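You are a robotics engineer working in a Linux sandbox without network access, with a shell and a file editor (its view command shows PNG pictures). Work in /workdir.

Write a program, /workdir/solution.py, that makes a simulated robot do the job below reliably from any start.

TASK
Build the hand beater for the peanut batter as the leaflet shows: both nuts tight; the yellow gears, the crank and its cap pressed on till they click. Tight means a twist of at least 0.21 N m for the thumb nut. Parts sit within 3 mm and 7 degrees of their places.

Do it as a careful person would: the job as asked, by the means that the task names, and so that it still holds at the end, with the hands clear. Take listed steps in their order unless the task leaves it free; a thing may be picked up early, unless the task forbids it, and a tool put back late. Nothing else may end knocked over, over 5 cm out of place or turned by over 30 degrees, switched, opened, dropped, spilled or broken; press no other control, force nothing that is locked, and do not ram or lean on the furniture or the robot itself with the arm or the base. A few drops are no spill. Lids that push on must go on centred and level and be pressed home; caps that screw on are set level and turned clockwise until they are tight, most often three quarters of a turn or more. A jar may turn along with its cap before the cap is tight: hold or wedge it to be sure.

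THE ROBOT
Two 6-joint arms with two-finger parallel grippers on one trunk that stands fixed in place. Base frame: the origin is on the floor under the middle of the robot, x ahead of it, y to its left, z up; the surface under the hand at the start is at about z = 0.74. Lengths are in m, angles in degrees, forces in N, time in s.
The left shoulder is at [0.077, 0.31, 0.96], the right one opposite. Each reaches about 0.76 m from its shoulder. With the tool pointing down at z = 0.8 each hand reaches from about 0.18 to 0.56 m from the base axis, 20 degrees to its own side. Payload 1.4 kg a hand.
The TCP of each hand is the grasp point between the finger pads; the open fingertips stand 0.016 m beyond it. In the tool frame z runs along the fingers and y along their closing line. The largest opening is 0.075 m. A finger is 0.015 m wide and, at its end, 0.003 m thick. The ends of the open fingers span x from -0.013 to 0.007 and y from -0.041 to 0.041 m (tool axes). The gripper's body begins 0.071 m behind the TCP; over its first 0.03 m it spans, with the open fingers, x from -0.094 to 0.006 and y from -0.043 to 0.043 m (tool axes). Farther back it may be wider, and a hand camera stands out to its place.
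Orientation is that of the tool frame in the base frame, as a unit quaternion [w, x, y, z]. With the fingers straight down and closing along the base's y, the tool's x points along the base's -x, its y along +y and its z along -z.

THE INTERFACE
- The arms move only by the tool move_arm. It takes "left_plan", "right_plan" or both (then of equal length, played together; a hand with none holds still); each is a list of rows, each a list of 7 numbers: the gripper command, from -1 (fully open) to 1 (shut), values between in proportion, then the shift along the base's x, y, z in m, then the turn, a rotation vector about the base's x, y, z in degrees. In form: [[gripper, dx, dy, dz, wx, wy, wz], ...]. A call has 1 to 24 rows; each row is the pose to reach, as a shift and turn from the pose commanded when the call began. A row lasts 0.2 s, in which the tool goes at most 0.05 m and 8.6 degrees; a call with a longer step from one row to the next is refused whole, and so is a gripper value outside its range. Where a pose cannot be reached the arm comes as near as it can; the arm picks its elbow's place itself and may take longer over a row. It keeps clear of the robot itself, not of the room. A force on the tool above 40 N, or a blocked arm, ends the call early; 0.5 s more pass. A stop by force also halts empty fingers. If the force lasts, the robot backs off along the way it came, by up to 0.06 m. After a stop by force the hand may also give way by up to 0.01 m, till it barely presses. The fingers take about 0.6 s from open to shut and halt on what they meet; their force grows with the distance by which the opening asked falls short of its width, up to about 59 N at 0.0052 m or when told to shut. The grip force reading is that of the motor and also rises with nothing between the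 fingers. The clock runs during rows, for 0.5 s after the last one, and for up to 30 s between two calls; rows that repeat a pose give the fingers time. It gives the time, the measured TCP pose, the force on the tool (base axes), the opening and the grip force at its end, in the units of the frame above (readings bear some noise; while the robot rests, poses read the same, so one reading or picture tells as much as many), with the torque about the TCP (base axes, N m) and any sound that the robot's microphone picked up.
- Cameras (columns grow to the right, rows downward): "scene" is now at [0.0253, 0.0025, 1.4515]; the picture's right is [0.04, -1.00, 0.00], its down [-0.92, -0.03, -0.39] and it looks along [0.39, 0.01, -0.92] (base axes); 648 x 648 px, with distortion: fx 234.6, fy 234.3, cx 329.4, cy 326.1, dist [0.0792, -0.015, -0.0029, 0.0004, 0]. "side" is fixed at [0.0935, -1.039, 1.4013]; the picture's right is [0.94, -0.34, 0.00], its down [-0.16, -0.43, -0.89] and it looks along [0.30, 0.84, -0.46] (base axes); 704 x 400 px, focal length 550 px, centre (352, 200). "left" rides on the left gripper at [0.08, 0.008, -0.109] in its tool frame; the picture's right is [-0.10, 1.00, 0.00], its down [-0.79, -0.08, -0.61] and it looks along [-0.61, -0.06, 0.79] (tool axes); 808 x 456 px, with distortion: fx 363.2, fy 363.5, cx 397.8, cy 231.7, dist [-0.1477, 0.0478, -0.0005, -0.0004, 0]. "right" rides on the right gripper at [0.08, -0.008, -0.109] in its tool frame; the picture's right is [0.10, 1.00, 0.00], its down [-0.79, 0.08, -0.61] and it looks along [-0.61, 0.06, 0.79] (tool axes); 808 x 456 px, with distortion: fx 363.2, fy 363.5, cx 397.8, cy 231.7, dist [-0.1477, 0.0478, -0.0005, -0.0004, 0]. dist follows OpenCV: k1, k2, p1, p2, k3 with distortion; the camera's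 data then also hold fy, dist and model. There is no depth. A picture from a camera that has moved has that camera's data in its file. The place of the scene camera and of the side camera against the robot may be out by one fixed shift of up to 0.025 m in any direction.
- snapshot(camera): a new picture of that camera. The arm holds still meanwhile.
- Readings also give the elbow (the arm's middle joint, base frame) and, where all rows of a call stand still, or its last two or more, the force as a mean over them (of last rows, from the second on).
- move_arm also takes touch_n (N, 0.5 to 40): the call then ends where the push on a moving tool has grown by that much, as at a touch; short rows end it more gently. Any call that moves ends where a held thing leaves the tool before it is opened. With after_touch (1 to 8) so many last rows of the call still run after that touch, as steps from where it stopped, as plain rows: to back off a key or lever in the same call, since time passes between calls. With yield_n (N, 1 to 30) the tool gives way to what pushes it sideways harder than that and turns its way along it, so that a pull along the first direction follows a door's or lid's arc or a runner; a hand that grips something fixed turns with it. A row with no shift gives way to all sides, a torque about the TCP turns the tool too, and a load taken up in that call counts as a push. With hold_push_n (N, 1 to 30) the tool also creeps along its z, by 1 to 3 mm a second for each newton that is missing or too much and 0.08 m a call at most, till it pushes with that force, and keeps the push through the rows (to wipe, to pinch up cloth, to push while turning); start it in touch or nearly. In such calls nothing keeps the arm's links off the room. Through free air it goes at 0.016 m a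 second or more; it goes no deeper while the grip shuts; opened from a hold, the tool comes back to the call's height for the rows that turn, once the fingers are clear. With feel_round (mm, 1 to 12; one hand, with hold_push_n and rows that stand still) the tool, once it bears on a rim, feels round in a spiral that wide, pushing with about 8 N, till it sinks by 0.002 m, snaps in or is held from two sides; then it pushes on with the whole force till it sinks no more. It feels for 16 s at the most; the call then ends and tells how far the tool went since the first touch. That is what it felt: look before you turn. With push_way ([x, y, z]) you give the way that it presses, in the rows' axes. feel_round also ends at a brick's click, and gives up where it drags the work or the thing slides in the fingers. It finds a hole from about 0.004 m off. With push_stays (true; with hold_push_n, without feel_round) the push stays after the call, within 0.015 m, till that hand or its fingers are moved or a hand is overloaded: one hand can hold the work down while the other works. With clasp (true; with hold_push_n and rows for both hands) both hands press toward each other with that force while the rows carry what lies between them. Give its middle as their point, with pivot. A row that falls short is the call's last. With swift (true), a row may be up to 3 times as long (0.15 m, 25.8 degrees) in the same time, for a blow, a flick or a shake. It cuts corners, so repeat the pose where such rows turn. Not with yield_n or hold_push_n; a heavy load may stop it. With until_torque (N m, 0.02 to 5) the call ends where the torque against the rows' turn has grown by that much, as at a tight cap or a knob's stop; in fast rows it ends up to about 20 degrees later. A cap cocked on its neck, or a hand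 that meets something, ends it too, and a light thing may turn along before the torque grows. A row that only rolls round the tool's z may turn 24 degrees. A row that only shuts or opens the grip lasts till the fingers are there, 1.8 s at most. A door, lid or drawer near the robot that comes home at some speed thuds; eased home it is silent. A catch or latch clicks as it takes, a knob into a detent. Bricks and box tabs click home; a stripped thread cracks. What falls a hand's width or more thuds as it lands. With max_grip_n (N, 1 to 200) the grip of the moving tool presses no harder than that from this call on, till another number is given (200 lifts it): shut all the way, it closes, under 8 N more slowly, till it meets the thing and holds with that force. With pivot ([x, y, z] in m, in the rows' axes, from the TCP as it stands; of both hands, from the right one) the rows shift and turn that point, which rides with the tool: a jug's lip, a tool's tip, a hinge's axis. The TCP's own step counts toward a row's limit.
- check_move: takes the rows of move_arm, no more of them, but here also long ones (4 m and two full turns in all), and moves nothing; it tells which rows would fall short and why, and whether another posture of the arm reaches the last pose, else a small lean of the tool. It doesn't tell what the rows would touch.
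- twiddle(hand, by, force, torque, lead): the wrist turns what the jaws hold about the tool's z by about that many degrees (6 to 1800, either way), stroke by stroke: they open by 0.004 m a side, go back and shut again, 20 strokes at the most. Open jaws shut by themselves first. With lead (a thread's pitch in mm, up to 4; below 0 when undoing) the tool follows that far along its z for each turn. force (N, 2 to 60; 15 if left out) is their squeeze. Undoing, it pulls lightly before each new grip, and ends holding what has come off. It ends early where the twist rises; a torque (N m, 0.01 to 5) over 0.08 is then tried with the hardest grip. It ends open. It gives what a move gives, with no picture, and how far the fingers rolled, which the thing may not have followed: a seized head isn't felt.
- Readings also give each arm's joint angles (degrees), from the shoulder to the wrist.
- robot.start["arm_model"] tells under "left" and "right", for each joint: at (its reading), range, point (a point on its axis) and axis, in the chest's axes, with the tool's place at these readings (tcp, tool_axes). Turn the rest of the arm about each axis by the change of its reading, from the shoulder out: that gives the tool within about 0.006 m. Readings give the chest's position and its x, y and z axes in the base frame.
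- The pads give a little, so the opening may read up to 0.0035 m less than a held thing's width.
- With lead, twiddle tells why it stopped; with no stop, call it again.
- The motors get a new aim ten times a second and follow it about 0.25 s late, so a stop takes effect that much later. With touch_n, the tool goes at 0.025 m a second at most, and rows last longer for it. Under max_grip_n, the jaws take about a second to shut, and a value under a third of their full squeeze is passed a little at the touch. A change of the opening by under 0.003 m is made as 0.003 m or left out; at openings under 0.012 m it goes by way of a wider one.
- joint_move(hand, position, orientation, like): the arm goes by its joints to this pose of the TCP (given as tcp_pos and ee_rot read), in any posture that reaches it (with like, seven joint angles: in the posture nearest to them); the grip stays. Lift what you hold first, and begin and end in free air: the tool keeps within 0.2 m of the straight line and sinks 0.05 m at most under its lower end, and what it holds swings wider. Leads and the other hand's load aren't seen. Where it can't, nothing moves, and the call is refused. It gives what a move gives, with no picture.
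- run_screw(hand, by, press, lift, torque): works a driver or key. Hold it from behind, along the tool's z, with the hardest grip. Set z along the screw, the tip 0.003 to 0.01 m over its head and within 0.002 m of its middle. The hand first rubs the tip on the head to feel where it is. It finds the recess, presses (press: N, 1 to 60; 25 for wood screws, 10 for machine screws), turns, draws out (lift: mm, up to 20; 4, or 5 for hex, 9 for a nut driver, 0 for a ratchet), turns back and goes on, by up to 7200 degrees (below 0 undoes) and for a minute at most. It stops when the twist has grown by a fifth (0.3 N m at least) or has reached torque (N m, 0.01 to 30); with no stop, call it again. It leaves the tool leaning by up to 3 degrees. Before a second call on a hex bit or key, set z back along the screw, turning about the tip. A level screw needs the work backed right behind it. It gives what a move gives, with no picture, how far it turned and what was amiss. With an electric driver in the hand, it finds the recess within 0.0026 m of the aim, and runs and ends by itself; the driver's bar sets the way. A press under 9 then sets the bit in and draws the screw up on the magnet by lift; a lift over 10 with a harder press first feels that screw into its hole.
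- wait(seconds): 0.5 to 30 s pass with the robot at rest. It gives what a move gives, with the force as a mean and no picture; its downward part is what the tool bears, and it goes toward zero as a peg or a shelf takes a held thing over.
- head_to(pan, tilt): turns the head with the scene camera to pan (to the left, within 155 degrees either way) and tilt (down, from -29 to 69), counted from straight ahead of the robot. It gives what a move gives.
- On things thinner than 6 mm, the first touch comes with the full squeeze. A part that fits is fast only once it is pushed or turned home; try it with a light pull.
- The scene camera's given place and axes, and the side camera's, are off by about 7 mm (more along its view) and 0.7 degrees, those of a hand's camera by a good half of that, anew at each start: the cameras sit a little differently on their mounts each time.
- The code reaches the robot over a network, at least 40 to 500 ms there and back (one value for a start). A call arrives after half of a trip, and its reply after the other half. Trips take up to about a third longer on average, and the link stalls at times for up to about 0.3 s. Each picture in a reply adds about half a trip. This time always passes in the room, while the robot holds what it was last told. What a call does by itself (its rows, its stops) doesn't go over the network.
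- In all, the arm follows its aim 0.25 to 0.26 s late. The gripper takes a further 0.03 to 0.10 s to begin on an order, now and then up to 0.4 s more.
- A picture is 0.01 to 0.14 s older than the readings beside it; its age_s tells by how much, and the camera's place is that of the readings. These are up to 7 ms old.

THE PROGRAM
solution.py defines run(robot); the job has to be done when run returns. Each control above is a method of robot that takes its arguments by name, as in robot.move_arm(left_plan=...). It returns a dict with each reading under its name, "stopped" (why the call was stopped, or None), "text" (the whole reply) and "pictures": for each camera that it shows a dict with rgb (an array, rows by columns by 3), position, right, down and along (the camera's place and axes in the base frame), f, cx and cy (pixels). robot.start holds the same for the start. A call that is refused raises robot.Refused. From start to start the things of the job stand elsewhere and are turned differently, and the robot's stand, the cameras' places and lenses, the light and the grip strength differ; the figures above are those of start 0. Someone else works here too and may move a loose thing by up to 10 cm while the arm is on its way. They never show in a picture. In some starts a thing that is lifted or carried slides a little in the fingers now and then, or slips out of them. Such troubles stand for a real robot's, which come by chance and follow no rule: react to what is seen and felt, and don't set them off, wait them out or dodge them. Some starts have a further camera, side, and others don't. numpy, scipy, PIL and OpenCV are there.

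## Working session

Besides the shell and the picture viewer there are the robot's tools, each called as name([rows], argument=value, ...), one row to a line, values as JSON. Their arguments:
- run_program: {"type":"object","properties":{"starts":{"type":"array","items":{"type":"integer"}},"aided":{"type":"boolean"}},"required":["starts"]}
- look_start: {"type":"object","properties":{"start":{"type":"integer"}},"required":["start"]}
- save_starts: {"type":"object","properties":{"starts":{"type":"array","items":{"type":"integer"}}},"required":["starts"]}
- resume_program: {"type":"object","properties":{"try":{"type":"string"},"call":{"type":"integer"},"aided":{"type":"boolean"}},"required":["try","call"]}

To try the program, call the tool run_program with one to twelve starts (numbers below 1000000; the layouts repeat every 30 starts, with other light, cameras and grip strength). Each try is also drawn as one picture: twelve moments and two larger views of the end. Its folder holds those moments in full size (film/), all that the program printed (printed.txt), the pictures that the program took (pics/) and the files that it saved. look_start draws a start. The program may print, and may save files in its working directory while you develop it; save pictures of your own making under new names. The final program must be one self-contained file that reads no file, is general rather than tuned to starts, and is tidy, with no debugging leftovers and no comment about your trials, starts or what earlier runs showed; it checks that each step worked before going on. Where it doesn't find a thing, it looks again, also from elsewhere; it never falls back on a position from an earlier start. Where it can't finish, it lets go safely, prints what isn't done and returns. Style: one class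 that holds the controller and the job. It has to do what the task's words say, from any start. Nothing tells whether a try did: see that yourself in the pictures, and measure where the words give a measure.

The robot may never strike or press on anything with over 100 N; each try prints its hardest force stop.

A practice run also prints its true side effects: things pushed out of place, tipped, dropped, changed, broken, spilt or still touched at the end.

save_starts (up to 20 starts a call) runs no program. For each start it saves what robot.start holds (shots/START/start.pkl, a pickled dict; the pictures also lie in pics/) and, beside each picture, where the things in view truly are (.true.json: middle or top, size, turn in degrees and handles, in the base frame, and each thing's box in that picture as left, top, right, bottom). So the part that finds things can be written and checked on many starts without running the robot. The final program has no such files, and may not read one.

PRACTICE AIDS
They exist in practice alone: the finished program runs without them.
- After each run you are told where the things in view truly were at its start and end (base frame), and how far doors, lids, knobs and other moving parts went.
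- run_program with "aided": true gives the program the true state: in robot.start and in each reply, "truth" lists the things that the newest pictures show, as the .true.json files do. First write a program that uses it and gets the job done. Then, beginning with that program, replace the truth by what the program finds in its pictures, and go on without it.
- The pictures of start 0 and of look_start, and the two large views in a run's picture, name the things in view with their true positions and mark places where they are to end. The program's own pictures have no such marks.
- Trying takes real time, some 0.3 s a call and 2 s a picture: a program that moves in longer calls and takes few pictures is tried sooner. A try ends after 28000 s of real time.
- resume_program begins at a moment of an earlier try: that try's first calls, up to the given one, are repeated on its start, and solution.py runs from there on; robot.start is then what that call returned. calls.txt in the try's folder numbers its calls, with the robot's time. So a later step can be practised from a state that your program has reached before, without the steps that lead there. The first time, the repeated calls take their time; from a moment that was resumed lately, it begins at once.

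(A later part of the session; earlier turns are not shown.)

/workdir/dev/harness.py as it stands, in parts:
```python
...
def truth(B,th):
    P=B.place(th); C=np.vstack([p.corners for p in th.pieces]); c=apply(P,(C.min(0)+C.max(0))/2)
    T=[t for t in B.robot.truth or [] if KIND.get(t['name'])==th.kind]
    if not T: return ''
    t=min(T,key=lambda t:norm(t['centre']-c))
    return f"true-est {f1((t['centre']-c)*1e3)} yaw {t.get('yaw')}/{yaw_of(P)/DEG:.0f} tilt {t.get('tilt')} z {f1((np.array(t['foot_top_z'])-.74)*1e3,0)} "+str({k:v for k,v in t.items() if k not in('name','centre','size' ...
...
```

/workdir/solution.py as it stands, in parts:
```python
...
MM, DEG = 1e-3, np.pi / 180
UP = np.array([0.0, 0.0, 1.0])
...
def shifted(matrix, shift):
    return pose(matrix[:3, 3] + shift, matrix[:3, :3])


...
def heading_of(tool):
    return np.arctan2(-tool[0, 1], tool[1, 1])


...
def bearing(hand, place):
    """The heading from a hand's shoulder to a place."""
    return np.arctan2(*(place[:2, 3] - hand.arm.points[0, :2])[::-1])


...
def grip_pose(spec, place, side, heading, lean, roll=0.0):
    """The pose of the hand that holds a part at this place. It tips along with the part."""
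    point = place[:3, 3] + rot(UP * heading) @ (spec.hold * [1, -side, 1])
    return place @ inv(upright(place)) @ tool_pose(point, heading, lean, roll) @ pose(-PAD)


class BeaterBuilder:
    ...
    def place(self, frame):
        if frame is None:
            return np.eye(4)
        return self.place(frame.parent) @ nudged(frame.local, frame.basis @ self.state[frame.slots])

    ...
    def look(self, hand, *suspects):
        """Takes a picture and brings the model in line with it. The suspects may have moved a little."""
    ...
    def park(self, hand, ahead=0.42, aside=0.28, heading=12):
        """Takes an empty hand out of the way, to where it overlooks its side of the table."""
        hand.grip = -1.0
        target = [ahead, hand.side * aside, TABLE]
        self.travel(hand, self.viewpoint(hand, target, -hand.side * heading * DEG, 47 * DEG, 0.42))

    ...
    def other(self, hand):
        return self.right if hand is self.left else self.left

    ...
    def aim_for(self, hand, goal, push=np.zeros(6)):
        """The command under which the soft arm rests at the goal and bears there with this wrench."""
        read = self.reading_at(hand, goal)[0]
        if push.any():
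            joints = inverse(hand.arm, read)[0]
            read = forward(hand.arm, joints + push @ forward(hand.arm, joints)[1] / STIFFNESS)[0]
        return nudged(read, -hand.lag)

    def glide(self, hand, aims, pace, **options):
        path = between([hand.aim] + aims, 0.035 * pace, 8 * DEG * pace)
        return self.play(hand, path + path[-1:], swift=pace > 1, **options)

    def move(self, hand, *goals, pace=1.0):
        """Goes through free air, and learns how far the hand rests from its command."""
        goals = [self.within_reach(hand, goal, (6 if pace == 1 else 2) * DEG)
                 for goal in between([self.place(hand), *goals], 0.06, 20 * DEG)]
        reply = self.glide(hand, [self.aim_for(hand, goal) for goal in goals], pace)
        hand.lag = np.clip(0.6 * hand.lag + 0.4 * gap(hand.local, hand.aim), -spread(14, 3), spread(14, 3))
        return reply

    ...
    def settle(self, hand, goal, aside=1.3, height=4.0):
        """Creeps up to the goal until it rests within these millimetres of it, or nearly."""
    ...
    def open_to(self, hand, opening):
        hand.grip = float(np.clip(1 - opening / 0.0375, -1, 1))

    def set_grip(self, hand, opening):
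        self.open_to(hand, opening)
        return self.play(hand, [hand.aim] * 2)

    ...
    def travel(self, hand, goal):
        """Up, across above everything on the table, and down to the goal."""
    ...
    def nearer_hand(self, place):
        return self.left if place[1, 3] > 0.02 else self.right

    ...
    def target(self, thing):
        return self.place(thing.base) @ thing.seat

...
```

```bash
cd /workdir; cat src/g_model.py src/i_motion.py src/f_parts.py
```

```text
class BeaterBuilder:
    """Builds the beater, guided by a Kalman filter over the arms' errors and all things' poses."""

    def __init__(self, robot):
        self.robot = robot
        self.state, self.doubt = np.zeros(0), np.zeros((0, 0))
        self.left, self.right = self.hands = [self.make_hand("left", 1), self.make_hand("right", -1)]
        self.head = self.make_frame(None, np.eye(4), spread(12, 0.7))
        shapes = kit_shapes()
        self.kit = [self.make_frame(None, np.eye(4), spread(0, 0), kind=name, spec=KINDS[name], pieces=shapes[name],
                                    width=KINDS[name].width, home=None, base=None, fast=False, lost=False)
                    for name in SEARCH_ORDER]
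        self.stand, self.things, self.patience = self.kit[0], [], 18
        self.lookouts = cycle([(0.42, 0.28, 12), (0.52, 0.22, 20), (0.38, 0.32, 40), (0.44, 0.16, 0)])
        self.take_reading(robot.start)
        for hand in self.hands:
            hand.aim = hand.local

    # ------------------------------------------------------------ the model of the world

    def make_frame(self, parent, local, doubt, **more):
        slots = len(self.state) + np.arange(len(doubt))
        self.state = np.r_[self.state, np.zeros(len(doubt))]
        self.doubt = block_diag(self.doubt, np.diag(doubt ** 2))
        return Rec(number=slots[0], parent=parent, local=local, slots=slots, basis=np.eye(6), **more)

    def make_hand(self, name, side):
        *fingers, body = gripper_shapes(side)
        hand = self.make_frame(None, None, np.r_[ARM_DOUBT, PLAY], name=name, side=side, kind="hand",
                               pieces=body, arm=arm_model(self.robot.start, name), joints=np.zeros(6),
                               lag=np.zeros(6), bias=np.zeros(6), opening=0.0, grip=-1.0)
        self.state[hand.slots[:len(ARM_ERRORS)]] = ARM_ERRORS
        hand.camera = self.make_frame(hand, MOUNTS[name], np.r_[2 * MM, 2.5 * MM, 5 * MM, [0.3 * DEG] * 3])
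        hand.camera.basis = block_diag(MOUNTS[name][:3, :3], np.eye(3))
        hand.fingers = [self.make_frame(hand, None, spread(0, 0), kind="finger", pieces=pieces)
                        for pieces in fingers]
        return hand

    def place(self, frame):
        if frame is None:
            return np.eye(4)
        return self.place(frame.parent) @ nudged(frame.local, frame.basis @ self.state[frame.slots])

    def twists(self, frame):
        """How a frame moves with each state, as a twist about the base's origin."""
        if frame is None:
            return np.zeros((6, len(self.state)))
        twists, axes = self.twists(frame.parent), self.place(frame.parent)[:3, :3]
        twists[:, frame.slots] += lever(-self.place(frame)[:3, 3]) @ block_diag(axes, axes) @ frame.basis
        return twists

    def reset(self, frame, local, doubt):
        frame.local = local
        self.state[frame.slots] = self.doubt[frame.slots] = self.doubt[:, frame.slots] = 0
        self.loosen(frame, doubt)

    def anchor(self, thing, parent, place, doubt):
        thing.parent = parent
        self.reset(thing, inv(self.place(parent)) @ place, doubt)

    def loosen(self, frame, doubt):
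        self.doubt[frame.slots, frame.slots] += doubt ** 2

    def follow(self, hand, read):
        """Moves the modelled hand to a new reading. The first joint trails by its backlash."""
        joints, _ = inverse(hand.arm, read)
        turned, play = joints - hand.joints, hand.slots[-len(PLAY):]
        free = self.state[play[0]] - turned[0]
        lash = np.clip(free, -BACKLASH, BACKLASH)
        kept = np.exp(-np.r_[abs(free - lash) / DEG + abs(turned[0]) / DEG, [norm(turned) / (40 * DEG)] * 6])
        self.state[play] = np.r_[lash, (self.state[play] * kept)[1:]]
        self.doubt[play] *= kept[:, None]
        self.doubt[:, play] *= kept
        self.doubt[play, play] += (1 - kept ** 2) * PLAY ** 2
        hand.local, hand.joints, hand.basis = read, joints, error_basis(hand.arm, joints)

    def take_reading(self, reply):
        for hand in self.hands:
            turn = Rotation.from_quat(np.roll(reply[hand.name + "_ee_rot"], -1)).as_matrix()
            self.follow(hand, nudged(pose(reply[hand.name + "_tcp_pos"], turn), hand.bias))
            opening = reply[hand.name + "_opening"]
            if abs(opening - hand.opening) > 0.5 * MM or hand.fingers[0].local is None:
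                hand.opening = opening
                for finger, way in zip(hand.fingers, (-hand.side, hand.side)):
                    give = 0.1 if opening > 74 * MM else 0.5
                    self.reset(finger, pose((0, way * opening / 2, 0)), np.eye(6)[1] * give * MM)
        return reply

    # ------------------------------------------------------------ fitting the model to pictures

    def bodies(self):
        return self.things + [body for hand in self.hands for body in [hand] + hand.fingers]

    def view_from(self, hand, picture=None):
        name = hand.name if hand else "scene"
        view = make_view(picture or self.robot.snapshot(camera=name)["pictures"][name])
        view.camera = hand.camera if hand else self.head
        if hand:
            read = view.told @ inv(MOUNTS[name])
            hand.bias += 0.15 * gap(read, hand.local)
            self.follow(hand, read)
        else:
            self.head.local = view.told
        return view

    def trace(self, view, wanted):
        bodies = wanted + [body for body in self.bodies() if body not in wanted]
        return outline(view, self.place(view.camera), [(body.pieces, self.place(body)) for body in bodies],
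                       range(len(wanted)))

    def fit(self, view, wanted, loosened=(), widest=30.0):
        """Draws the outlines of the wanted things onto the picture's edges, with more doubt on the loosened
        frames. Gives the model so updated, and the share of each outline that was found (nan if unseen)."""
        prior, doubt, size = self.state, self.doubt.copy(), len(self.state)
        for frame, more in loosened:
            doubt[frame.slots[-6:], frame.slots[-6:]] += more ** 2
        eye = self.place(view.camera)[:3, 3]
        centres = [self.place(thing)[:3, 3] for thing in wanted]
        root = np.linalg.cholesky(doubt + 1e-14 * np.eye(size))
        slack = block_diag(*[lever(-centre) * spread(0.04 + 0.5 * norm(centre - eye), 0.12)
                             for centre in centres]).reshape(len(wanted), 6, -1)
        steps = np.zeros(size + 6 * len(wanted))
        while True:
            line = self.trace(view, wanted)
            if not len(line.point):
                self.state = prior
                return Rec(state=prior, doubt=doubt, wanted=wanted, shares=[np.nan] * len(wanted),
                           share=np.nan, count=0)
            sway = np.array([np.c_[(self.twists(thing) - self.twists(view.camera)) @ root, loose]
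                             for thing, loose in zip(wanted, slack)])
            pull = np.c_[line.slope, np.cross(line.point, line.slope)]
            pull = (np.eye(len(wanted))[line.owner, :, None] * pull[:, None]).reshape(len(pull), -1)
            sway = sway.reshape(pull.shape[1], -1)
            unsure = np.clip(1.5 * np.sqrt(np.sum(pull @ (sway @ sway.T) * pull, 1)), 1.5, widest)
            widest, before = unsure.max(), steps
            find_edges(view, line, int(2 * widest + 1))
            for share in (1, 1, 0.8, 0.6, 0.45):
                moved, blur = pull @ (sway @ (steps - before)), np.maximum(unsure * share, 0.7)
                offset, trust = match(line, moved, blur)
                weighted = pull.T * trust / (2 * blur ** 2)
                information = np.eye(len(steps)) + sway.T @ (weighted @ pull) @ sway
                steps = np.linalg.solve(information, sway.T @ (weighted @ (offset + pull @ (sway @ before))))
            self.state = prior + root @ steps[:size]
            if widest < 1.6:
                break
            widest = max(1.5, widest * 0.55)
        state, self.state = self.state, prior
        counts, found = (np.bincount(line.owner, weights, len(wanted)) for weights in (None, trust))
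        things = [thing.kind != "finger" for thing in wanted]
        return Rec(state=state, doubt=root @ inv(information)[:size, :size] @ root.T, wanted=wanted,
                   line=line, trust=trust, view=view,  # DEV
                   shares=found / np.where(counts < 10, np.nan, counts),
                   share=found[things].sum() / max(counts[things].sum(), 10), count=counts[things].sum())

    def accept(self, fitted):
        self.state, self.doubt = fitted.state, fitted.doubt
        for thing, share in zip(fitted.wanted, fitted.shares):
            thing.seen = share
        return fitted

    # ------------------------------------------------------------ moving

    def reading_at(self, hand, goal):
        """What a hand reads when it truly is at the goal, and how freely the arm reaches that."""
        errors = self.state[hand.slots]
        joints, spare = inverse(hand.arm, nudged(goal, -hand.basis @ errors))
        return nudged(goal, -error_basis(hand.arm, joints) @ errors), spare

    def other(self, hand):
        return self.right if hand is self.left else self.left

    def play(self, hand, path, yields=3, **options):
        """Commands a row of poses. Where the other arm is in the way, that one yields."""
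        for first in range(0, len(path), 24):
            aims = path[first:first + 24]
            rows = [[hand.grip, *(gap(aim, hand.aim) / spread(1000, 1)).tolist()] for aim in aims]
            reply = self.take_reading(self.robot.move_arm(**{hand.name + "_plan": rows}, **options))
            short = reply["stopped"] or any("out of reach" in key for key in reply)
            hand.aim = hand.local if short else aims[-1]
            self.robot.tell(hand)  # DEV
            if any(word in (reply.get("heard") or "") for word in ("snap", "click")):
                for thing in self.family(hand)[1:]:
                    thing.fast = thing.spec.clicks
            other = self.other(hand)
            if "other arm" in reply["text"] and yields:
                self.play(other, [shifted(other.aim, [-0.02, other.side * 0.04, 0.01])] * 3, 0)
                return self.play(hand, between([hand.aim, *path[first + len(aims) - 1:]], 0.02, 5 * DEG), yields - 1)
            if short:
                break
        return reply

    def aim_for(self, hand, goal, push=np.zeros(6)):
        """The command under which the soft arm rests at the goal and bears there with this wrench."""
        read = self.reading_at(hand, goal)[0]
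        if push.any():
            joints = inverse(hand.arm, read)[0]
            read = forward(hand.arm, joints + push @ forward(hand.arm, joints)[1] / STIFFNESS)[0]
        return nudged(read, -hand.lag)

    def glide(self, hand, aims, pace, **options):
        path = between([hand.aim] + aims, 0.035 * pace, 8 * DEG * pace)
        return self.play(hand, path + path[-1:], swift=pace > 1, **options)

    def move(self, hand, *goals, pace=1.0):
        """Goes through free air, and learns how far the hand rests from its command."""
        goals = [self.within_reach(hand, goal, (6 if pace == 1 else 2) * DEG)
                 for goal in between([self.place(hand), *goals], 0.06, 20 * DEG)]
        reply = self.glide(hand, [self.aim_for(hand, goal) for goal in goals], pace)
        hand.lag = np.clip(0.6 * hand.lag + 0.4 * gap(hand.local, hand.aim), -spread(14, 3), spread(14, 3))
        return reply

    def bear(self, hand, goal, force, pace=0.15):
        """Goes to where the hand meets something, and presses down on it."""
        return self.glide(hand, [self.aim_for(hand, goal, force * DOWN)], pace)

    def settle(self, hand, goal, aside=1.3, height=4.0):
        """Creeps up to the goal until it rests within these millimetres of it, or nearly."""
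        if norm(gap(goal, self.place(hand))[:2]) > 20 * MM:
            self.travel(hand, goal)
        for _ in range(7):
            self.move(hand, goal, pace=0.15)
            miss = gap(goal, self.place(hand))
            if norm(miss[:2]) < aside * MM and abs(miss[2]) < height * MM:
                return
        if norm(miss[:3]) > 7 * MM:
            raise RuntimeError(f"the {hand.name} hand does not get to its place")

    def open_to(self, hand, opening):
        hand.grip = float(np.clip(1 - opening / 0.0375, -1, 1))

    def set_grip(self, hand, opening):
        self.open_to(hand, opening)
        return self.play(hand, [hand.aim] * 2)

    def within_reach(self, hand, goal, spare):
        """The goal, leant or else also swung away from the shoulder as far as the arm needs it."""
        lean = rot(UP * bearing(hand, goal)) @ [0, -1, 0]
        swing = UP * np.sign(wrap(bearing(hand, goal) - heading_of(goal)))
        for axis, least, angle in product((lean, lean + swing), (spare, spare / 3), np.radians(np.arange(0, 45, 2))):
            leant = nudged(goal, np.r_[0, 0, 0, axis * angle])
            if self.reading_at(hand, leant)[1] > least:
                return leant
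        return goal

    def corners(self, bodies):
        return np.vstack([apply(self.place(body), piece.corners) for body in bodies for piece in body.pieces])

    def travel(self, hand, goal):
        """Up, across above everything on the table, and down to the goal."""
        here = self.place(hand)
        riding = apply(inv(here), self.corners(self.family(hand) + hand.fingers))
        standing = [thing for thing in self.things if thing.parent not in self.hands]
        height = max([TABLE + 0.137] + [self.corners([thing])[:, 2].max() for thing in standing]) + 0.03

        def raised(place):
            return shifted(place, UP * max(0, height - apply(place, riding)[:, 2].min()))

        way = [raised(here), raised(goal)]
        if norm(gap(goal, here)[3:]) > 70 * DEG:
            joints = np.linspace(*[inverse(hand.arm, end)[0] for end in (here, goal)], 7)
            way[1:1] = [raised(pose(point, forward(hand.arm, angles)[0][:3, :3]))
                        for point, angles in zip(np.linspace(way[0], way[1], 7)[1:-1, :3, 3], joints[1:])]
        return self.move(hand, *way, goal)

    def gripper_at(self, hand, place, opening):
        return [(hand.pieces, place)] + [(finger.pieces, place @ pose((0, way * opening / 2, 0)))
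                                         for finger, way in zip(hand.fingers, (-hand.side, hand.side))]

    def obstacles(self, ignored=None):
        """The table, what is on it, and the fixtures on which parts lay ready."""
        homes = [(thing.kind, self.place(thing) if thing.home is None else thing.home) for thing in self.kit]
        return ([(TRAY_WALLS if thing.kind == "tray" else thing.pieces, self.place(thing))
                 for thing in self.things if thing is not ignored]
                + [(FIXTURES[name], home) for name, home in homes if name in FIXTURES] + [TABLE_TOP])

    def ease(self, hand, goal, rise, opening, obstacles):
        """At most 1: how freely a hand reaches a pose and rises from it, and how clear it stays."""
        spare = min(self.reading_at(hand, shifted(goal, UP * up))[1] for up in {0, rise})
        if spare < 0:
            return -9.0
        room = clearance(self.gripper_at(hand, shifted(goal, UP * 4 * MM), opening), obstacles, 8 * MM)
        return min(spare / (10 * DEG), 1) + (room - 8 * MM) / (12 * MM) + min(room, 0) / (3 * MM)

    def plan(self, hand, thing, seat):
        """The lean and roll of the hand, and its headings when it takes a part and when it sets it down."""
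        spec, place, obstacles, plans = thing.spec, self.place(thing), self.obstacles(thing), []
        grid, rolls = -hand.side * HEADINGS, [0, -10, 10, -17, 17] if spec.flats > 1 else [0]
        for slant in product(LEANS, np.radians(rolls)):
            @cache
            def rating(setting, heading):
                where, rise = (seat, max(spec.entry + 8 * MM, spec.lift)) if setting else (place, spec.lift)
                goal = grip_pose(spec, where, hand.side, heading, *slant)
                opening = spec.width + (8 if setting else 16) * MM
                return self.ease(hand, goal, rise, opening, obstacles) - 0.5 * (heading - bearing(hand, goal)) ** 2

            for taking in {round(snapped(heading, yaw_of(place), spec.flats), 3) for heading in grid}:
                for heading in grid:
                    setting = snapped(heading, taking + yaw_of(seat) - yaw_of(place), spec.period)
                    rated = rating(False, taking) + rating(True, round(setting, 3) if spec.period > 1 else heading)
                    plans.append((rated - slant[0] - abs(slant[1]), slant, taking, setting))
        print("   plan", thing.kind, hand.name, round(max(plans)[0], 2), np.degrees(np.hstack(max(plans)[1:])).round())  # DEV
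        return max(plans)[1:]


# ---------------------------------------------------------------- the things and their places

def kind(rest=8, period=0, seats=(), entry=0, hold=(0, 0, 0), width=0, flats=0, lift=15, play=5,
         clicks=False, snug=True):
    """In mm and degrees. rest: the height of its foot as it lies ready. period, flats: its symmetry and
    that of its grip. seats: its places, along the stand and up. entry: how far above them it meets its
    mate. hold: where the pads go, ahead, inward and up from the foot. lift: the rise that frees it.
    play: how far aside it may be seen and still count as seated."""
    return Rec(rest=rest * MM, period=period * DEG, seats=[pose((x * MM, 0, z * MM)) for x, z in seats],
               entry=entry * MM, hold=np.array(hold) * MM, width=width * MM, flats=flats * DEG,
               lift=lift * MM, play=play * MM, clicks=clicks, snug=snug)


def fallen(lies, holds, width, tips):
    """In mm and degrees. lies: the turns about its x in which it comes to rest. holds: where the pads
    may go then, along and up from the foot. tips: the tilt from which it drops back onto its foot."""
    return Rec(lies=np.radians(lies), holds=[np.array([x, 0, z]) * MM for x, z in holds], width=width * MM,
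               tips=tips * DEG)


LANDMARKS = {"stand": kind(rest=0, period=180), "tray": kind(rest=0, period=180)}
PARTS = {
    "bowl": kind(seats=[(0, 12.2)], entry=6, hold=(0, 59, 50), width=4, lift=20, play=1.7, snug=False),
    "sleeve": kind(seats=[(80, 12.2), (-80, 12.2)], entry=125, hold=(0, 0, 57), width=18),
    "deck": kind(seats=[(0, 78)], entry=59, hold=(0, 0, 18), width=8, period=180, rest=18),
    "whisk": kind(seats=[(37.5, 86), (-37.5, 86)], entry=10, hold=(0, 0, 19), width=8, lift=72, rest=76, snug=False),
    "yellow gear": kind(seats=[(-37.5, 96), (37.5, 96)], entry=12, hold=(0, 0, 21), width=16, period=30, clicks=True),
    "blue gear": kind(seats=[(0, 86)], entry=18, hold=(0, 0, 38), width=14, period=20),
    "bridge": kind(seats=[(0, 86)], entry=51, hold=(-10, 0, 32), width=28, period=180, flats=180),
    "nut": kind(seats=[(-80, 131), (80, 131)], entry=6, hold=(0, 0, 10.5), width=26, flats=45),
    "crank": kind(seats=[(0, 135)], entry=12, hold=(0, 0, 15), width=20.6, period=360, clicks=True),
    "cap": kind(seats=[(0, 152.7)], entry=7.6, hold=(0, 0, 9.5), width=20.6, clicks=True)}
KINDS = LANDMARKS | PARTS
FALLEN = {
    "sleeve": fallen(lies=[90], holds=[(0, 50), (0, 25)], width=18, tips=0),
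    "whisk": fallen(lies=[85], holds=[(0, 18)], width=8, tips=0),
    "yellow gear": fallen(lies=[90, 133, 180], holds=[(0, 7)], width=33, tips=45),
    "blue gear": fallen(lies=[90, 117], holds=[(0, 42)], width=14, tips=20),
    "bridge": fallen(lies=[85, 180], holds=[(80, 10), (-80, 10)], width=21, tips=12),
    "nut": fallen(lies=[90, 180], holds=[(0, 9)], width=26, tips=20),
    "crank": fallen(lies=[-89, 89], holds=[(48, 28)], width=17.4, tips=15),
    "cap": fallen(lies=[90, 180], holds=[(0, 7)], width=20.6, tips=30)}
SEARCH_ORDER = ("stand", "tray", "tray", "bridge", "blue gear", "yellow gear", "yellow gear", "deck", "bowl",
                "sleeve", "sleeve", "crank", "nut", "nut", "cap", "whisk", "whisk")
TABLE = 0.74
TABLE_TOP = [solid(TEAL, box(200, 900, -800, 800, -100, 0))], pose(UP * TABLE)
TRAY_FLOOR = 8 * MM
THREAD = 7 * MM
TIGHT = 0.3
WORK_AREA = np.array([[0.22, -0.6], [0.72, 0.6]])
HEADINGS = np.radians(np.arange(-30, 106, 15))
CIRCLE = np.radians(np.arange(-180, 180, 10))
LEANS = np.radians([25, 30, 35, 40, 45, 52, 60])
PAD = np.array([-2, 0, 9]) * MM


def tipped(pieces, turn):
    """The pose in which a shape, turned by this vector, rests on the ground with its middle over the origin."""
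    corners = np.vstack([piece.corners for piece in pieces]) @ rot(turn).T
    return pose(-corners.min(0) - np.ptp(corners, axis=0) * [0.5, 0.5, 0], rot(turn))


def grip_pose(spec, place, side, heading, lean, roll=0.0):
    """The pose of the hand that holds a part at this place. It tips along with the part."""
    point = place[:3, 3] + rot(UP * heading) @ (spec.hold * [1, -side, 1])
    return place @ inv(upright(place)) @ tool_pose(point, heading, lean, roll) @ pose(-PAD)
```

```bash
cd /workdir; cat dev/w2.py; cat dev/w3.py; cat dev/w4.py; cat dev/exp.py; cat dev/harness.py; cat dev/stub.py; cat src/d_shapes.py
```

```text
from st import *
import types,os
def lookB(self,hand,*suspects):
    wanted=self.things+self.left.fingers+self.right.fingers
    view=self.steady_view(hand,wanted)
    for thing in suspects:
        doubt=spread([6,6,2],[0,0,7])
        plain,*moved=(self.fit(view,self.family(thing),[(thing,doubt*size)]) for size in self.sizes)
        moved=max(moved,key=lambda f:f.share)
        if moved.share>max(plain.share+self.margin,0.35): self.accept(moved)
BeaterBuilder.note=lambda *a:0
for run in os.environ['R'].split():
    L=rl(run); a,b=run.split(':'); txt=open('/workdir/runs/%03d_start%s/out.txt'%(int(a),b)).read()
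    for m in re.finditer(r'== CK \d+ call (\d+)[^\n]*\n   plan ([a-z ]+) (left|right) (?:(?!== CK).)*?>(\d+) confirm.*?>(\d+) confirm.*?>(\d+) confirm',txt,re.S):
        c,kind,hn,*ns=m.groups(); ns=list(map(int,ns))
        if ns[2]-ns[0]>14 or (kind!='whisk' and (ns[0]+int(b))%3): continue
        o=[]
        for lo,sizes,margin in ((2,(0,1),.07),(.6,(0,.3,1),.05)):
            B,v=state_at(run,ns[0]-1); hand=getattr(B,hn); B.sizes=sizes; B.margin=margin
            W=min([t for t in B.things if t.kind==kind and t.parent is None],key=lambda t:norm(gap(B.place(t),B.place(hand))[:2])); s=[]
            for i in range(ns[0],ns[2]+1):
                name,kw,r=L[i]; B.robot.n=i
                if r.get('truth'): B.robot.truth=r['truth']
                if name!='snapshot': B.take_reading(r); continue
                B.robot.snapshot=lambda camera:unpack(r); B.robot.wait=lambda seconds:L[i-1][2]
                B.loosen(W,spread([2,2,0],[0,0,3])*lo/2); lookB(B,hand,W); s.append(f'{W.seen:.2f}')
            o.append((' '.join(s),(inv(B.place(hand))@B.place(W))[:3,3]*1e3))
        print(run,ns[0],kind,o[0][0],'|',o[1][0],f1(o[1][1]-o[0][1]),flush=True)
    rl.cache_clear()
from st import *
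rows=[]
for f in sorted(glob.glob('/workdir/runs/03[2346]_*/out.txt')+glob.glob('/workdir/runs/025_*/out.txt')):
    t=open(f).read()
    for m in re.finditer(r'   sweep (\w+) \[([^\]]*)\](.*?)== CK (\S+)',t,re.S):
        z=re.findall(r'nut \S+ nut \[\S+ \S+ (\S+)',m[3]); F=re.findall(r'F\[([^\]]*)\] T\[([^\]]*)\] o(\S+)/[^\n]*\n  >\d+ turn (\S+) (\S+)',m[3])
        if not F: continue
        last=m[3][m[3].rfind(' nut ['):]; n=last.count(' turn ')
        side=max(norm(np.array(x[0].split(),float)[:2]) for x in F)
        rows.append((float(z[-1]),norm(np.array(F[-1][0].split(),float)[:2]),float(F[-1][3]),float(F[-1][4]),n,side,f[14:26],m[1],m[2].split()[0],m[2].split()[-1],m[4]=='setback'))
A=np.array([r[:6] for r in rows]); print(len(A)); print(np.percentile(A,[0,2,10,50,90,98,100],axis=0).round(2))
for r in rows:
    if r[0]>-6.5 or r[1]>9 or r[5]>14: print(np.round(r[:6],2),r[6:])
B,v=state_at('36:328',596)
N=[t for t in B.things if t.kind=='nut' and not t.fast][0]
for t in B.things: 
    c=clearance(B.gripper_at(B.right,B.place(B.right),.027),[(t.pieces,B.place(t))])
    if c<.02: print(t.kind,round(c*1e3,1))
print(np.degrees(B.right.joints).round(),np.degrees(B.right.arm.limits).round())
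import re,sys,os
for f,k in [x.split(':') for x in os.environ['R'].split()]:
    t=open(f'/workdir/runs/{f}/out.txt').read()
    m=list(re.finditer(r'   sweep (\w+) \[([^\]]*)\](.*?)== CK (\S+)',t,re.S))[int(k)]
    print('==',f,m[1],m[2])
    for l in m[3].splitlines()[-int(os.environ.get('N',15)):-2]:
        if ' fit ' in l or ' turn ' in l or '/0 lag' in l: continue
        print(re.sub(r'lag\[.*? (\S+)\]  ',r'lag \1 ',l)[:132])
from harness import *
def main(B): B.build() if B.robot.last["clock"]<1 else B.work()
from lib import *
import hashlib,traceback
def key(r): return hashlib.md5(repr((r['clock'],list(r['left_tcp_pos']),list(r['right_tcp_pos']))).encode()).hexdigest()[:12]
STD=('left_','right_','chest','head','truth','pictures','text','clock','arm_model')
class Proxy:
    def __init__(s,robot): s.r=robot; s.start=robot.start; s.Refused=robot.Refused; s.n=0; s.last=robot.start; s.lastn=0; s.truth=robot.start.get('truth'); s.f=open('log.pk','wb'); s.dump('start',{},robot.start); s.verbose=True; s.npic=0
    def dump(s,name,kw,r):
        r=dict(r); r['pictures']={k:{**p,'rgb':cv2.imencode('.png',np.asarray(p['rgb']),[cv2.IMWRITE_PNG_COMPRESSION,1])[1]} for k,p in (r.get('pictures') or {}).items()}
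        pickle.dump((name,kw,r),s.f); s.f.flush()
    def tell(s,h):
        if s.verbose: print(s.line[0],'lag['+' '.join(f'{x:.1f}' for x in gap(h.local,h.aim)/U)+']',*s.line[1:])
    def __getattr__(s,name):
        def call(**kw):
            s.n+=1; r=getattr(s.r,name)(**kw); s.dump(name,kw,r)
            if r.get('truth'): s.truth=r['truth']
            if name=='snapshot': s.npic+=1
            if 'left_tcp_pos' in r:
                s.last=r; s.lastn=s.n
                extra={k:v for k,v in r.items() if (not k.startswith(STD) or k.split('_',1)[-1] not in('tcp_pos','ee_rot','ft_force','ft_torque','opening','finger_force','elbow','joint angles') and k.startswith(STD[:2])) and 'joints allow' not in k and 'mean' not in k and not k.startswith('stopped ') and v is not None}
                for h in('left','right'):
                    if s.verbose and (h+'_plan' in kw or kw.get('hand')==h):
                        rows=kw.get(h+'_plan',[[0]*7]); o={k:v for k,v in kw.items() if 'plan' not in k and k not in('push_way','pivot')}
                        f=lambda v,n=1:' '.join(f'{x:.{n}f}' for x in v)
                        s.line=(f"   #{s.n} {h[0]} {len(rows)}r d[{f(np.array(rows[-1][1:])*[1e3,1e3,1e3,1,1,1])}] z{r[h+'_tcp_pos'][2]*1e3:.1f} F[{f(r[h+'_ft_force'],0)}] T[{f(r[h+'_ft_torque'],2)}] o{r[h+'_opening']*1e3:.1f}/{r[h+'_finger_force']:.0f}",o or '',extra or '')
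            return r
        return call
def readlog(run):
    f=open(glob.glob('/workdir/runs/%03d_%s/log.pk'%(int(str(run).split(':')[0]),'start'+str(run).split(':')[1] if ':' in str(run) else '*'))[0],'rb'); L=[]
    while True:
        try: L.append(pickle.load(f))
        except EOFError: return L
def unpack(r): return {**r,'pictures':{k:{**p,'rgb':cv2.imdecode(p['rgb'],1)} for k,p in r['pictures'].items()}}
def sig(r): return np.r_[r['clock']*10,np.array([*r['left_tcp_pos'],*r['right_tcp_pos']])*1e3]
def ckname(r,n): return '/workdir/ck/%d_'%n+'_'.join('%.1f'%x for x in sig(r))+'.pkl'
def checkpoint(B,tag):
    if not isinstance(B.robot,Proxy): return
    B.take_reading(B.robot.wait(seconds=0.5)); os.makedirs('/workdir/ck',exist_ok=True)
    if os.path.exists("/workdir/ck/on"): pickle.dump({k:v for k,v in B.__dict__.items() if k!='robot'},open(ckname(B.robot.last,B.robot.n),'wb'))
    print(f'== CK {tag} call {B.robot.n} clock {B.robot.last["clock"]} pics {B.robot.npic}',flush=True)
def adopt(robot,s=None):
    s=s or int(os.getcwd().split('start')[-1]); first=pickle.load(open(f'/workdir/shots/{s%30}/start.pkl','rb'))
    robot.start={**first,**robot.start}; B=BeaterBuilder(robot)
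    T=[t for t in lay.things(s%30) if KIND[t['name']] in LANDMARKS]+[t for t in robot.start['truth'] if KIND.get(t['name']) in PARTS]
    for t in T:
        th=[x for x in B.kit if x.kind==KIND[t['name']] and x not in B.things][0]; P=truepose(t); B.anchor(th,None,P,spread([.5,.5,.2],[.05,.05,.5])); B.things.append(th); th.support=.5
        if (t.get('tilt') or 0)>30: B.things.remove(th); th.home=truepose([u for u in lay.things(s%30) if u['name']==t['name']][0]); continue
        for seat in th.spec.seats:
            d=gap(P,B.place(B.stand)@seat)
            if norm(d[:2])<.036 and abs(d[2])<.015:
                th.base,th.seat,th.fast=B.stand,seat@level((0,0,0),d[5]),th.spec.clicks or th.kind=='nut' and d[2]<-.005; B.anchor(th,B.stand,P,spread(1,[.5,.5,2]))
                th.home=truepose([u for u in lay.things(s%30) if u['name']==t['name']][0])
    for h in B.hands: B.open_to(h,h.opening)
    return B
def restore(robot):
    if 'arm_model' in robot.start and robot.start['clock']<1: return BeaterBuilder(robot)
    far=lambda f:norm(np.array(os.path.basename(f)[:-4].split('_')[1:],float)-sig(robot.start))
    B=BeaterBuilder.__new__(BeaterBuilder); f=min(glob.glob('/workdir/ck/*_*.pkl'),key=far,default=None)
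    if not f or far(f)>8: return adopt(robot)
    print('restored',f,sig(robot.start))
    B.__dict__=pickle.load(open(f,'rb')); B.robot=robot; [vars(h).setdefault('bias',np.zeros(6)) for h in B.hands]; robot.n=robot.lastn=int(os.path.basename(f).split('_')[0]); B.take_reading(robot.start)
    B.shapes=kit_shapes()
    for t in B.kit: t.pieces=B.shapes[t.kind]; t.spec=KINDS[t.kind]; vars(t).setdefault('width',t.spec.width); vars(t).setdefault('base',None); vars(t).setdefault('lost',t not in B.things); vars(t).setdefault('berth',t.home)
    for h in B.hands: h.fingers[0].pieces,h.fingers[1].pieces,h.pieces=gripper_shapes(h.side)
    return B
def f1(v,n=1): return '['+' '.join(f'{x:.{n}f}' for x in v)+']'
def truth(B,th):
    P=B.place(th); C=np.vstack([p.corners for p in th.pieces]); c=apply(P,(C.min(0)+C.max(0))/2)
    T=[t for t in B.robot.truth or [] if KIND.get(t['name'])==th.kind]
    if not T: return ''
    t=min(T,key=lambda t:norm(t['centre']-c))
    return f"true-est {f1((t['centre']-c)*1e3)} yaw {t.get('yaw')}/{yaw_of(P)/DEG:.0f} tilt {t.get('tilt')} z {f1((np.array(t['foot_top_z'])-.74)*1e3,0)} "+str({k:v for k,v in t.items() if k not in('name','centre','size','yaw','tilt','foot_top_z','box')} or '')
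def note(B,a,b):
    c=b if B.state is b.state else a
    if not hasattr(c,'view'): return
    view=c.view
    print(f'   #{B.robot.n} fit',view.camera.parent.name if view.camera.parent else 'scene',f'{a.share:.2f}/{b.share:.2f}'+' JOLT'*(c is b),' '.join(f'{w.kind[:3]}{x*100:.0f}' for w,x in zip(c.wanted,c.shares) if x==x and (w.parent is not None and w.kind!='finger' or w.kind=='stand' or x<.3)))
    view.line,view.trust=c.line,c.trust
    os.makedirs('o',exist_ok=True); cv2.imwrite(f'o/{B.robot.n}.jpg',draw(view,2,view.camera.parent is not None)[:,:,::-1],[cv2.IMWRITE_JPEG_QUALITY,80])
def tried(B,th,f,score,view):
    x=B.state; B.state=f.state
    print('   tried',th.kind,view.camera.parent.name if view.camera.parent else 'scene',f'{score:.2f} {f.share:.2f}',f1(B.place(th)[:3,3]*1e3,0),B.truth(th)[:45],f'cpu{time.process_time():.0f}'); B.state=x
BeaterBuilder.tried=tried
BeaterBuilder.checkpoint=checkpoint; BeaterBuilder.truth=truth; BeaterBuilder.note=note
def run(robot):
    import exp
    out=sys.stdout; sys.stdout=open('out.txt','w',buffering=1)
    t=time.time(); B=restore(Proxy(robot))
    try: exp.main(B)
    except Exception: print(traceback.format_exc()); print(traceback.format_exc()[-700:],file=out)
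    sys.stdout=out
    print('real',int(time.time()-t),'cpu',int(time.process_time()),'calls',B.robot.n,'pics',B.robot.npic)
def report(B,t,tag='off'):
    print(f'  >{B.robot.n}',tag,t.kind,f1(B.off_seat(t)/U if tag!='held' else B.state[t.slots]/U),B.truth(t) if B.robot.n!=B.robot.lastn else '')
BeaterBuilder.report=report
import sys; sys.path.insert(0,'/workdir/dev')
from harness import run


# ---------------------------------------------------------------- the shapes of the kit

def kit_shapes():
    """Each kind of thing as solids, with the origin in the middle of the face that it rests on."""
    def pin(radius, low, high, x=0.0, tip=1.2):
        return METAL, lathe([(radius, low), (radius, high - tip), (radius - 1.1, high)], x)

    posts = (-80, 80)
    shapes = {
        "tray": [(WOOD, np.r_[box(-139.3, 139.3, -159.3, 159.3, 0, 16.5), box(-138, 138, -158, 158, 0, 18)],
                  box(-133.3, 133.3, -153.5, 153.5, 8, 18))],
        "stand": [(RED, slab(99.8, 69.8, 12.2, 3.7)),
                  (RED, rod(60.3, 12.2, 17.5, sides=64), lathe([(49, 12.2), (54, 17.5)], sides=64))]
        + [pin(4, 12.2, 137, x, 2.5) for x in posts],
        "bowl": [(METAL, lathe([(44.7, 0), (56.4, 11.9), (60.7, 32.8), (61.8, 60)], sides=64),
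                  lathe([(43.7, 1.5), (55.4, 12.4), (59.7, 32.8), (60.8, 60)], sides=64))],
        "sleeve": [(BLACK, rod(8.9, 0, 66), rod(4.5, 0, 66))],
        "deck": [(WHITE, box(-94, 94, -26, 26, 0, 7.8), *[rod(4.5, 0, 7.8, x) for x in posts],
                  rod(15.7, 0, 7.8, -37.5), rod(15.7, 0, 7.8, 37.5)), pin(4, 7.8, 26)],
        "whisk": [(WHITE, rod(18.6, 0.3, 10)), (WHITE, lathe([(11, -11), (15, -7.5), (15, 0.3)])), pin(3.9, 10, 22),
                  (VAGUE, lathe([(7, -64), (14, -50), (11, -36), (3, -20)], sides=12)), (VAGUE, rod(3, -20, 0))],
        "yellow gear": [(YELLOW, part) for part in [rod(11.5, 0, 10), rod(7.9, 10, 20)]
                        + teeth(24, [(11, 1.75), (14.3, 1.65), (17.1, 0.65)], 0, 10)[1::2]],
        "blue gear": [(BLUE, part) for part in [rod(12.5, 0, 10.5), rod(19.2, 10.5, 20.4),
                                                lathe([(6.9, 20.4), (6.9, 48), (5.9, 49)])]
                      + teeth(18, [(18.7, 1.85), (22, 1.65), (24.5, 0.7)], 10.5, 20.4)] + [pin(3.9, 49, 61)],
        "bridge": [(RED, box(-91.7, 91.7, -14, 14, 32.6, 38), rod(7.7, 32.6, 38),
                    *[rod(4.6, 32.6, 38, x) for x in posts])]
        + [(RED, rod(10.5, 0, 32.6, x), rod(4.6, 0, 32.6, x)) for x in posts],
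        "nut": [(BLACK, np.vstack(teeth(16, [(13.6, 1.3)], 4, 14)[1::2]), rod(3.9, 4, 14)),
                (METAL, rod(8, 0, 4))],
        "crank": [(METAL, rod(10.3, 0, 17.7)), (METAL, rod(4.3, 17.7, 25.3)),
                  (METAL, prism([(5, -5.8), (5, 5.8), (52.5, 5.8), (52.5, -5.8), (55.5, 2.8), (55.5, -2.8)],
                                0, 5.5)),
                  (BLACK, lathe([(6, 5.5), (8.7, 23), (8.7, 33.7), (5.2, 38)], 48))],
        "cap": [(RED, lathe([(10.3, 0), (10.3, 11.1), (6, 13.3), (1, 14)]), rod(5, 0, 9))]}
    return {kind: [solid(*part) for part in parts] for kind, parts in shapes.items()}


TRAY_WALLS = [solid(WOOD, wall) for wall in [box(-139, 139, -159, 159, 0, 8)]
              + around(box(133, 139, -159, 159, 0, 18), 2) + around(box(-139, 139, 153, 159, 0, 18), 2)]
FIXTURES = {"sleeve": [solid(WOOD, rod(4, 0, 14, sides=12))], "whisk": [solid(WOOD, rod(36, -68, 0, sides=12))],
            "deck": [solid(WOOD, box(x - 4, x + 4, -32, 32, -10, 0)) for x in (-60, 60)]}


def gripper_shapes(side):
    """The two fingers and the body of a gripper, in the tool's axes. The left one is side 1."""
    def section(z, back, inner, outer):
        return [(x, y, z) for x in (back, 4.2) for y in (inner, outer)]

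    knee = section(-8.7, -25.5, 0.1, 7)
    tip = np.array(section(14.8, -7, 0, 3.1) + knee)
    root = np.array(knee + [(-50, 3, -35), (4.2, 24.2, -50.2)] + section(-63.2, -80.3, 5, 24.2))
    shapes = [[(GRIPPER, tip), (GRIPPER, root), (VAGUE, box(-99, -45, -42, 24, -72, -55))],
              [(GRIPPER, tip * [1, -1, 1]), (GRIPPER, root * [1, -1, 1]),
               (GRIPPER, box(-45, 4.2, -24.2, 35, -70.3, -63.2)), (VAGUE, box(-45, 4, 4, 36, -80, -70)),
               (VAGUE, box(-99, -60, -24, -4, -66, -55))],
              [(VAGUE, box(-94, 6, -43, 43, -100, -77)), (VAGUE, rod(30, -200, -100, -44, sides=12)),
               (VAGUE, box(0, 103, -20, 20, -135, -110))]]
    return [[solid(paint, points * [1, -side, 1]) for paint, points in parts] for parts in shapes]
```

```bash
cd /workdir; cat > dev/exp_nut.py <<'E'
from harness import *
def main(B):
    for nut in [t for t in B.things if t.kind=='nut' and t.fast]:
        hand=B.nearer_hand(B.target(nut)); B.park(B.other(hand))
        def grip(heading,up=0.0): return grip_pose(nut.spec,shifted(B.target(nut),UP*(up-5*MM)),hand.side,heading,30*DEG)
        mid=bearing(hand,B.target(nut))+10*DEG
        B.open_to(hand,40*MM); B.travel(hand,grip(mid,35*MM)); B.look(hand); B.settle(hand,grip(mid),1); B.look(hand)
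        print('NUT',hand.name,'before',B.truth(nut))
        B.set_grip(hand,0)
        for a in (0,1,2,3,4,5,6,8,10,12,15,18,22,26,30,35):
            r=B.glide(hand,[B.aim_for(hand,grip(mid-a*DEG))],.3); B.robot.snapshot(camera=hand.name)
            print('NUT',a,r[hand.name+'_ft_torque'][2],r[hand.name+'_ft_force'],round(heading_of(hand.local)/DEG,1),r[hand.name+'_opening'],B.truth(nut)[9:60])
            if r[hand.name+'_ft_torque'][2]>.6: break
        B.set_grip(hand,40*MM); B.move(hand,shifted(B.place(hand),UP*30*MM),pace=.3)
E
printf 'import exp_nut\ndef main(B): exp_nut.main(B)\n' > dev/exp.py; cp dev/stub.py solution.py; grep -n "== CK" runs/036_start331/out.txt | tail -8; grep -n "== CK" runs/036_start324/out.txt | tail -8; cd dev; R="036_start331:1 036_start324:0" N=19 python - < w4.py
```

```text
407:== CK 5 call 279 clock 487.1 pics 108
444:== CK 4 call 305 clock 533.3 pics 118
480:== CK 4 call 330 clock 578.1 pics 128
596:== CK 3 call 417 clock 776.8 pics 134
634:== CK 3 call 443 clock 819.1 pics 144
745:== CK 2 call 528 clock 1029.6 pics 150
787:== CK 1 call 556 clock 1081.5 pics 160
828:== CK 0 call 583 clock 1129.4 pics 170
417:== CK 5 call 271 clock 517.5 pics 104
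453:== CK 4 call 296 clock 566.5 pics 114
488:== CK 4 call 320 clock 611.8 pics 124
596:== CK 3 call 403 clock 814.5 pics 130
632:== CK 3 call 427 clock 859.2 pics 140
747:== CK 2 call 514 clock 1064.9 pics 146
786:== CK 1 call 540 clock 1117.0 pics 156
849:== CK 0 call 581 clock 1203.7 pics 170
== 036_start331 right 103.  81.  58.  36.  13.  -9. -32.
   #514 r 2r d[0.0 0.0 0.0 0.0 0.0 0.0] z887.1 F[2 0 1] T[-0.08 0.00 0.00] o26.9/52 lag -0.3 
   #515 r 13r d[-6.0 7.9 0.3 -0.8 0.4 -135.4] z887.4 F[-4 -4 -0] T[0.35 -0.20 0.11] o26.9/52 lag[1.0 -1.4 1.4 0.3 -0.1 0.3] {'swift'
   #518 r 2r d[0.0 0.0 0.0 0.0 0.0 0.0] z886.5 F[4 2 2] T[-0.13 0.22 0.01] o26.2/52 lag -0.3 
   #519 r 13r d[-5.1 6.6 0.5 -0.7 0.5 -135.2] z886.4 F[-6 -3 -2] T[0.21 -0.05 -0.08] o26.2/52 lag[0.0 0.0 0.0 0.0 0.0 0.0] {'swift':
  >522 nut 0.50 nut [0.3 -0.2 -7.3 0.0 0.0 -17.1] true-est [7.9 0.1 -0.4] yaw -79.0/-78 tilt 0 z [124 138] 
   #523 r 2r d[0.0 0.0 0.0 0.0 0.0 0.0] z888.0 F[-3 -1 0] T[-0.04 -0.12 0.03] o26.9/52 lag 0.2 
   #524 r 3r d[1.4 -2.7 -1.1 -0.0 0.0 -4.6] z888.0 F[4 2 2] T[-0.21 0.26 0.23] o26.9/52 lag[-0.4 3.5 4.0 0.5 -0.9 1.9] {'swift': Fal
   #525 r 2r d[-0.1 -0.0 0.1 -0.0 0.0 -2.0] z888.7 F[16 8 4] T[-0.36 0.73 0.54] o26.9/52 lag[-0.5 3.4 4.6 0.7 -1.1 2.2] {'swift': Fa
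== 036_start324 left  48.  25.   3. -20. -42. -65. -87.
  >389 nut 0.60 nut [-0.3 0.4 -7.0 -0.0 -0.1 -2.6] true-est [3.2 -2.8 -0.8] yaw 87.0/-47 tilt 0 z [124 138] 
   #390 l 2r d[0.0 0.0 0.0 0.0 0.0 0.0] z888.4 F[-2 -0 1] T[-0.01 0.17 0.02] o26.2/60 lag 0.1 
   #391 l 13r d[4.7 8.4 -3.4 2.7 3.9 -135.4] z884.9 F[-1 -1 1] T[0.10 -0.36 0.12] o26.2/60 lag[0.8 1.0 1.7 0.4 -0.4 0.6] {'swift': T
   #394 l 2r d[0.0 0.0 0.0 0.0 0.0 0.0] z887.3 F[-0 -0 -0] T[-0.04 0.02 -0.02] o26.7/60 lag -0.1 
   #395 l 13r d[4.3 7.5 -2.7 2.8 3.8 -135.4] z887.2 F[-3 3 -2] T[0.12 0.04 -0.11] o26.7/60 lag[0.0 0.0 0.0 0.0 0.0 0.0] {'swift': Tr
  >398 nut 0.46 nut [-0.4 0.0 -7.3 0.1 0.0 -8.2] true-est [3.3 -2.5 -0.5] yaw -63.0/-53 tilt 0 z [124 138] 
   #399 l 2r d[0.0 0.0 0.0 0.0 0.0 0.0] z888.8 F[-1 1 -0] T[-0.20 -0.24 -0.13] o26.2/60 lag 0.0 
   #400 l 3r d[-1.2 -1.8 -0.6 0.1 0.2 -4.3] z889.2 F[10 -7 2] T[0.15 0.15 0.46] o26.2/60 lag[2.3 3.4 3.1 -0.1 -1.1 1.8] {'swift': Fa
```

resume_program(try="036_start331", call=525, aided=true)

```text
start 331: the program ran to its end; ended at 1087 s after 58 calls; force stops 0; side effects: none; picture: runs/038_start331/film.png
truly, at the start (base frame, m): beater stand middle [0.474, 0.078, 0.808], turned -85.0 degrees; beater bowl middle [0.371, 0.372, 0.778], turned -88.0 degrees; gear deck middle [0.555, -0.19, 0.771], turned -90.0 degrees; spacer sleeve middle [0.469, 0.27, 0.781], turned -88.0 degrees; beater whisk middle [0.557, 0.338, 0.795], turned -88.0 degrees; spacer sleeve middle [0.409, 0.268, 0.781], turned -88.0 degrees; beater whisk middle [0.559, 0.273, 0.795], turned -88.0 degrees; large gear middle [0.412, -0.125, 0.778], turned -90.0 degrees; gear bridge middle [0.48, -0.19, 0.767], turned -90.0 degrees; small gear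 middle [0.337, -0.115, 0.758], turned -90.0 degrees; thumb nut middle [0.337, -0.255, 0.755], turned -90.0 degrees; small gear middle [0.337, -0.185, 0.758], turned -90.0 degrees; thumb nut middle [0.337, -0.315, 0.755], turned -90.0 degrees; beater crank middle [0.412, -0.233, 0.767], turned -90.0 degrees; hub cap middle [0.412, -0.315, 0.755], turned -90.0 degrees; gear tray middle [0.447, -0.21, 0.749], turned -90.0 degrees
truly, at the end (base frame, m): beater stand middle [0.474, 0.077, 0.808], turned -86.0 degrees; beater bowl middle [0.474, 0.078, 0.782], turned -117.0 degrees; gear deck middle [0.473, 0.077, 0.831], turned -86.0 degrees; spacer sleeve middle [0.467, 0.157, 0.785], turned -165.0 degrees; beater whisk middle [0.476, 0.04, 0.805], turned -76.0 degrees; spacer sleeve middle [0.479, -0.003, 0.785], turned -149.0 degrees; beater whisk middle [0.47, 0.114, 0.805], turned -119.0 degrees; large gear middle [0.474, 0.077, 0.856], turned -65.0 degrees; gear bridge middle [0.474, 0.077, 0.845], turned -86.0 degrees; small gear middle [0.47, 0.114, 0.846], turned -89.0 degrees; thumb nut middle [0.468, 0.157, 0.871], turned -79.0 degrees; small gear middle [0.476, 0.04, 0.846], turned -87.0 degrees; thumb nut middle [0.48, -0.002, 0.871], turned -96.0 degrees; beater crank middle [0.412, -0.233, 0.767], turned -90.0 degrees; hub cap middle [0.412, -0.315, 0.755], turned -90.0 degrees; gear tray middle [0.447, -0.21, 0.749], turned -90.0 degrees
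real 122 cpu 7 calls 58 pics 25
```

```bash
cd /workdir; grep -E "NUT|restored|Trace" runs/038_start331/out.txt
```

```text
NUT left before true-est [0.7 -1.6 0.2] yaw -73.0/-51 tilt 0 z [124 138] 
NUT 0 0.0 [2.6, -0.6, 2.0] -9.5 0.0269 [0.7 -1.6 0.2] yaw -73.0/-51 tilt 0 z [124 138] 
NUT 1 0.19 [-0.6, -0.7, 1.8] -9.6 0.0269 [0.7 -1.6 0.2] yaw -73.0/-51 tilt 0 z [124 138] 
NUT 2 0.28 [1.0, -2.8, 2.1] -9.6 0.0269 [0.7 -1.6 0.2] yaw -73.0/-51 tilt 0 z [124 138] 
NUT 3 0.41 [0.1, -1.6, 2.9] -9.8 0.0269 [0.7 -1.6 0.2] yaw -73.0/-51 tilt 0 z [124 138] 
NUT 4 0.48 [2.2, -2.0, 1.7] -10.7 0.0269 [0.7 -1.6 0.2] yaw -74.0/-51 tilt 0 z [124 138] 
NUT 5 0.46 [-1.4, -2.0, 1.1] -11.3 0.0269 [0.7 -1.6 0.2] yaw -75.0/-51 tilt 0 z [124 138] 
NUT 6 0.52 [0.9, -2.4, 1.5] -12.0 0.0269 [0.7 -1.6 0.2] yaw -75.0/-51 tilt 0 z [124 138] 
NUT 8 0.54 [0.0, -1.6, 2.6] -14.0 0.0269 [0.7 -1.6 0.2] yaw -77.0/-51 tilt 0 z [124 138] 
NUT 10 0.62 [0.2, -2.9, 1.7] -15.9 0.0269 [0.7 -1.6 0.2] yaw -79.0/-51 tilt 0 z [124 138] 
NUT right before true-est [0.3 -0.6 -0.4] yaw -83.0/-66 tilt 0 z [124 138] 
NUT 0 0.1 [-5.2, -4.7, 0.8] 45.1 0.0269 [0.3 -0.6 -0.4] yaw -83.0/-66 tilt 0 z [124 138] 
NUT 1 0.12 [0.5, -0.6, 0.7] 45.0 0.0269 [0.3 -0.6 -0.4] yaw -83.0/-66 tilt 0 z [124 138] 
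NUT 2 0.29 [-1.0, -1.9, 1.0] 44.8 0.0269 [0.3 -0.6 -0.4] yaw -83.0/-66 tilt 0 z [124 138] 
NUT 3 0.37 [3.0, 0.2, 2.6] 44.5 0.0269 [0.3 -0.6 -0.4] yaw -83.0/-66 tilt 0 z [124 138] 
NUT 4 0.43 [-1.5, -4.1, 0.8] 44.0 0.0269 [0.3 -0.6 -0.4] yaw -84.0/-66 tilt 0 z [124 138] 
NUT 5 0.42 [0.1, -0.9, 1.6] 43.1 0.0269 [0.3 -0.6 -0.4] yaw -85.0/-66 tilt 0 z [124 138] 
NUT 6 0.46 [-0.3, -3.0, 1.4] 42.5 0.0269 [0.3 -0.6 -0.4] yaw -85.0/-66 tilt 0 z [124 138] 
NUT 8 0.48 [0.3, -2.8, 1.4] 40.4 0.0269 [0.3 -0.6 -0.4] yaw -88.0/-66 tilt 0 z [124 138] 
NUT 10 0.53 [1.8, -0.9, 2.0] 38.8 0.0269 [0.3 -0.6 -0.4] yaw -89.0/-66 tilt 0 z [124 138] 
NUT 12 0.55 [1.8, -0.5, 3.1] 36.6 0.0269 [0.3 -0.6 -0.4] yaw -91.0/-66 tilt 0 z [124 138] 
NUT 15 0.6 [0.3, -1.1, 1.8] 34.0 0.0269 [0.3 -0.6 -0.4] yaw -94.0/-66 tilt 0 z [124 138] 
NUT 18 0.65 [0.2, -2.6, 1.1] 31.2 0.0269 [0.3 -0.6 -0.4] yaw -96.0/-66 tilt 0 z [124 138] 
```

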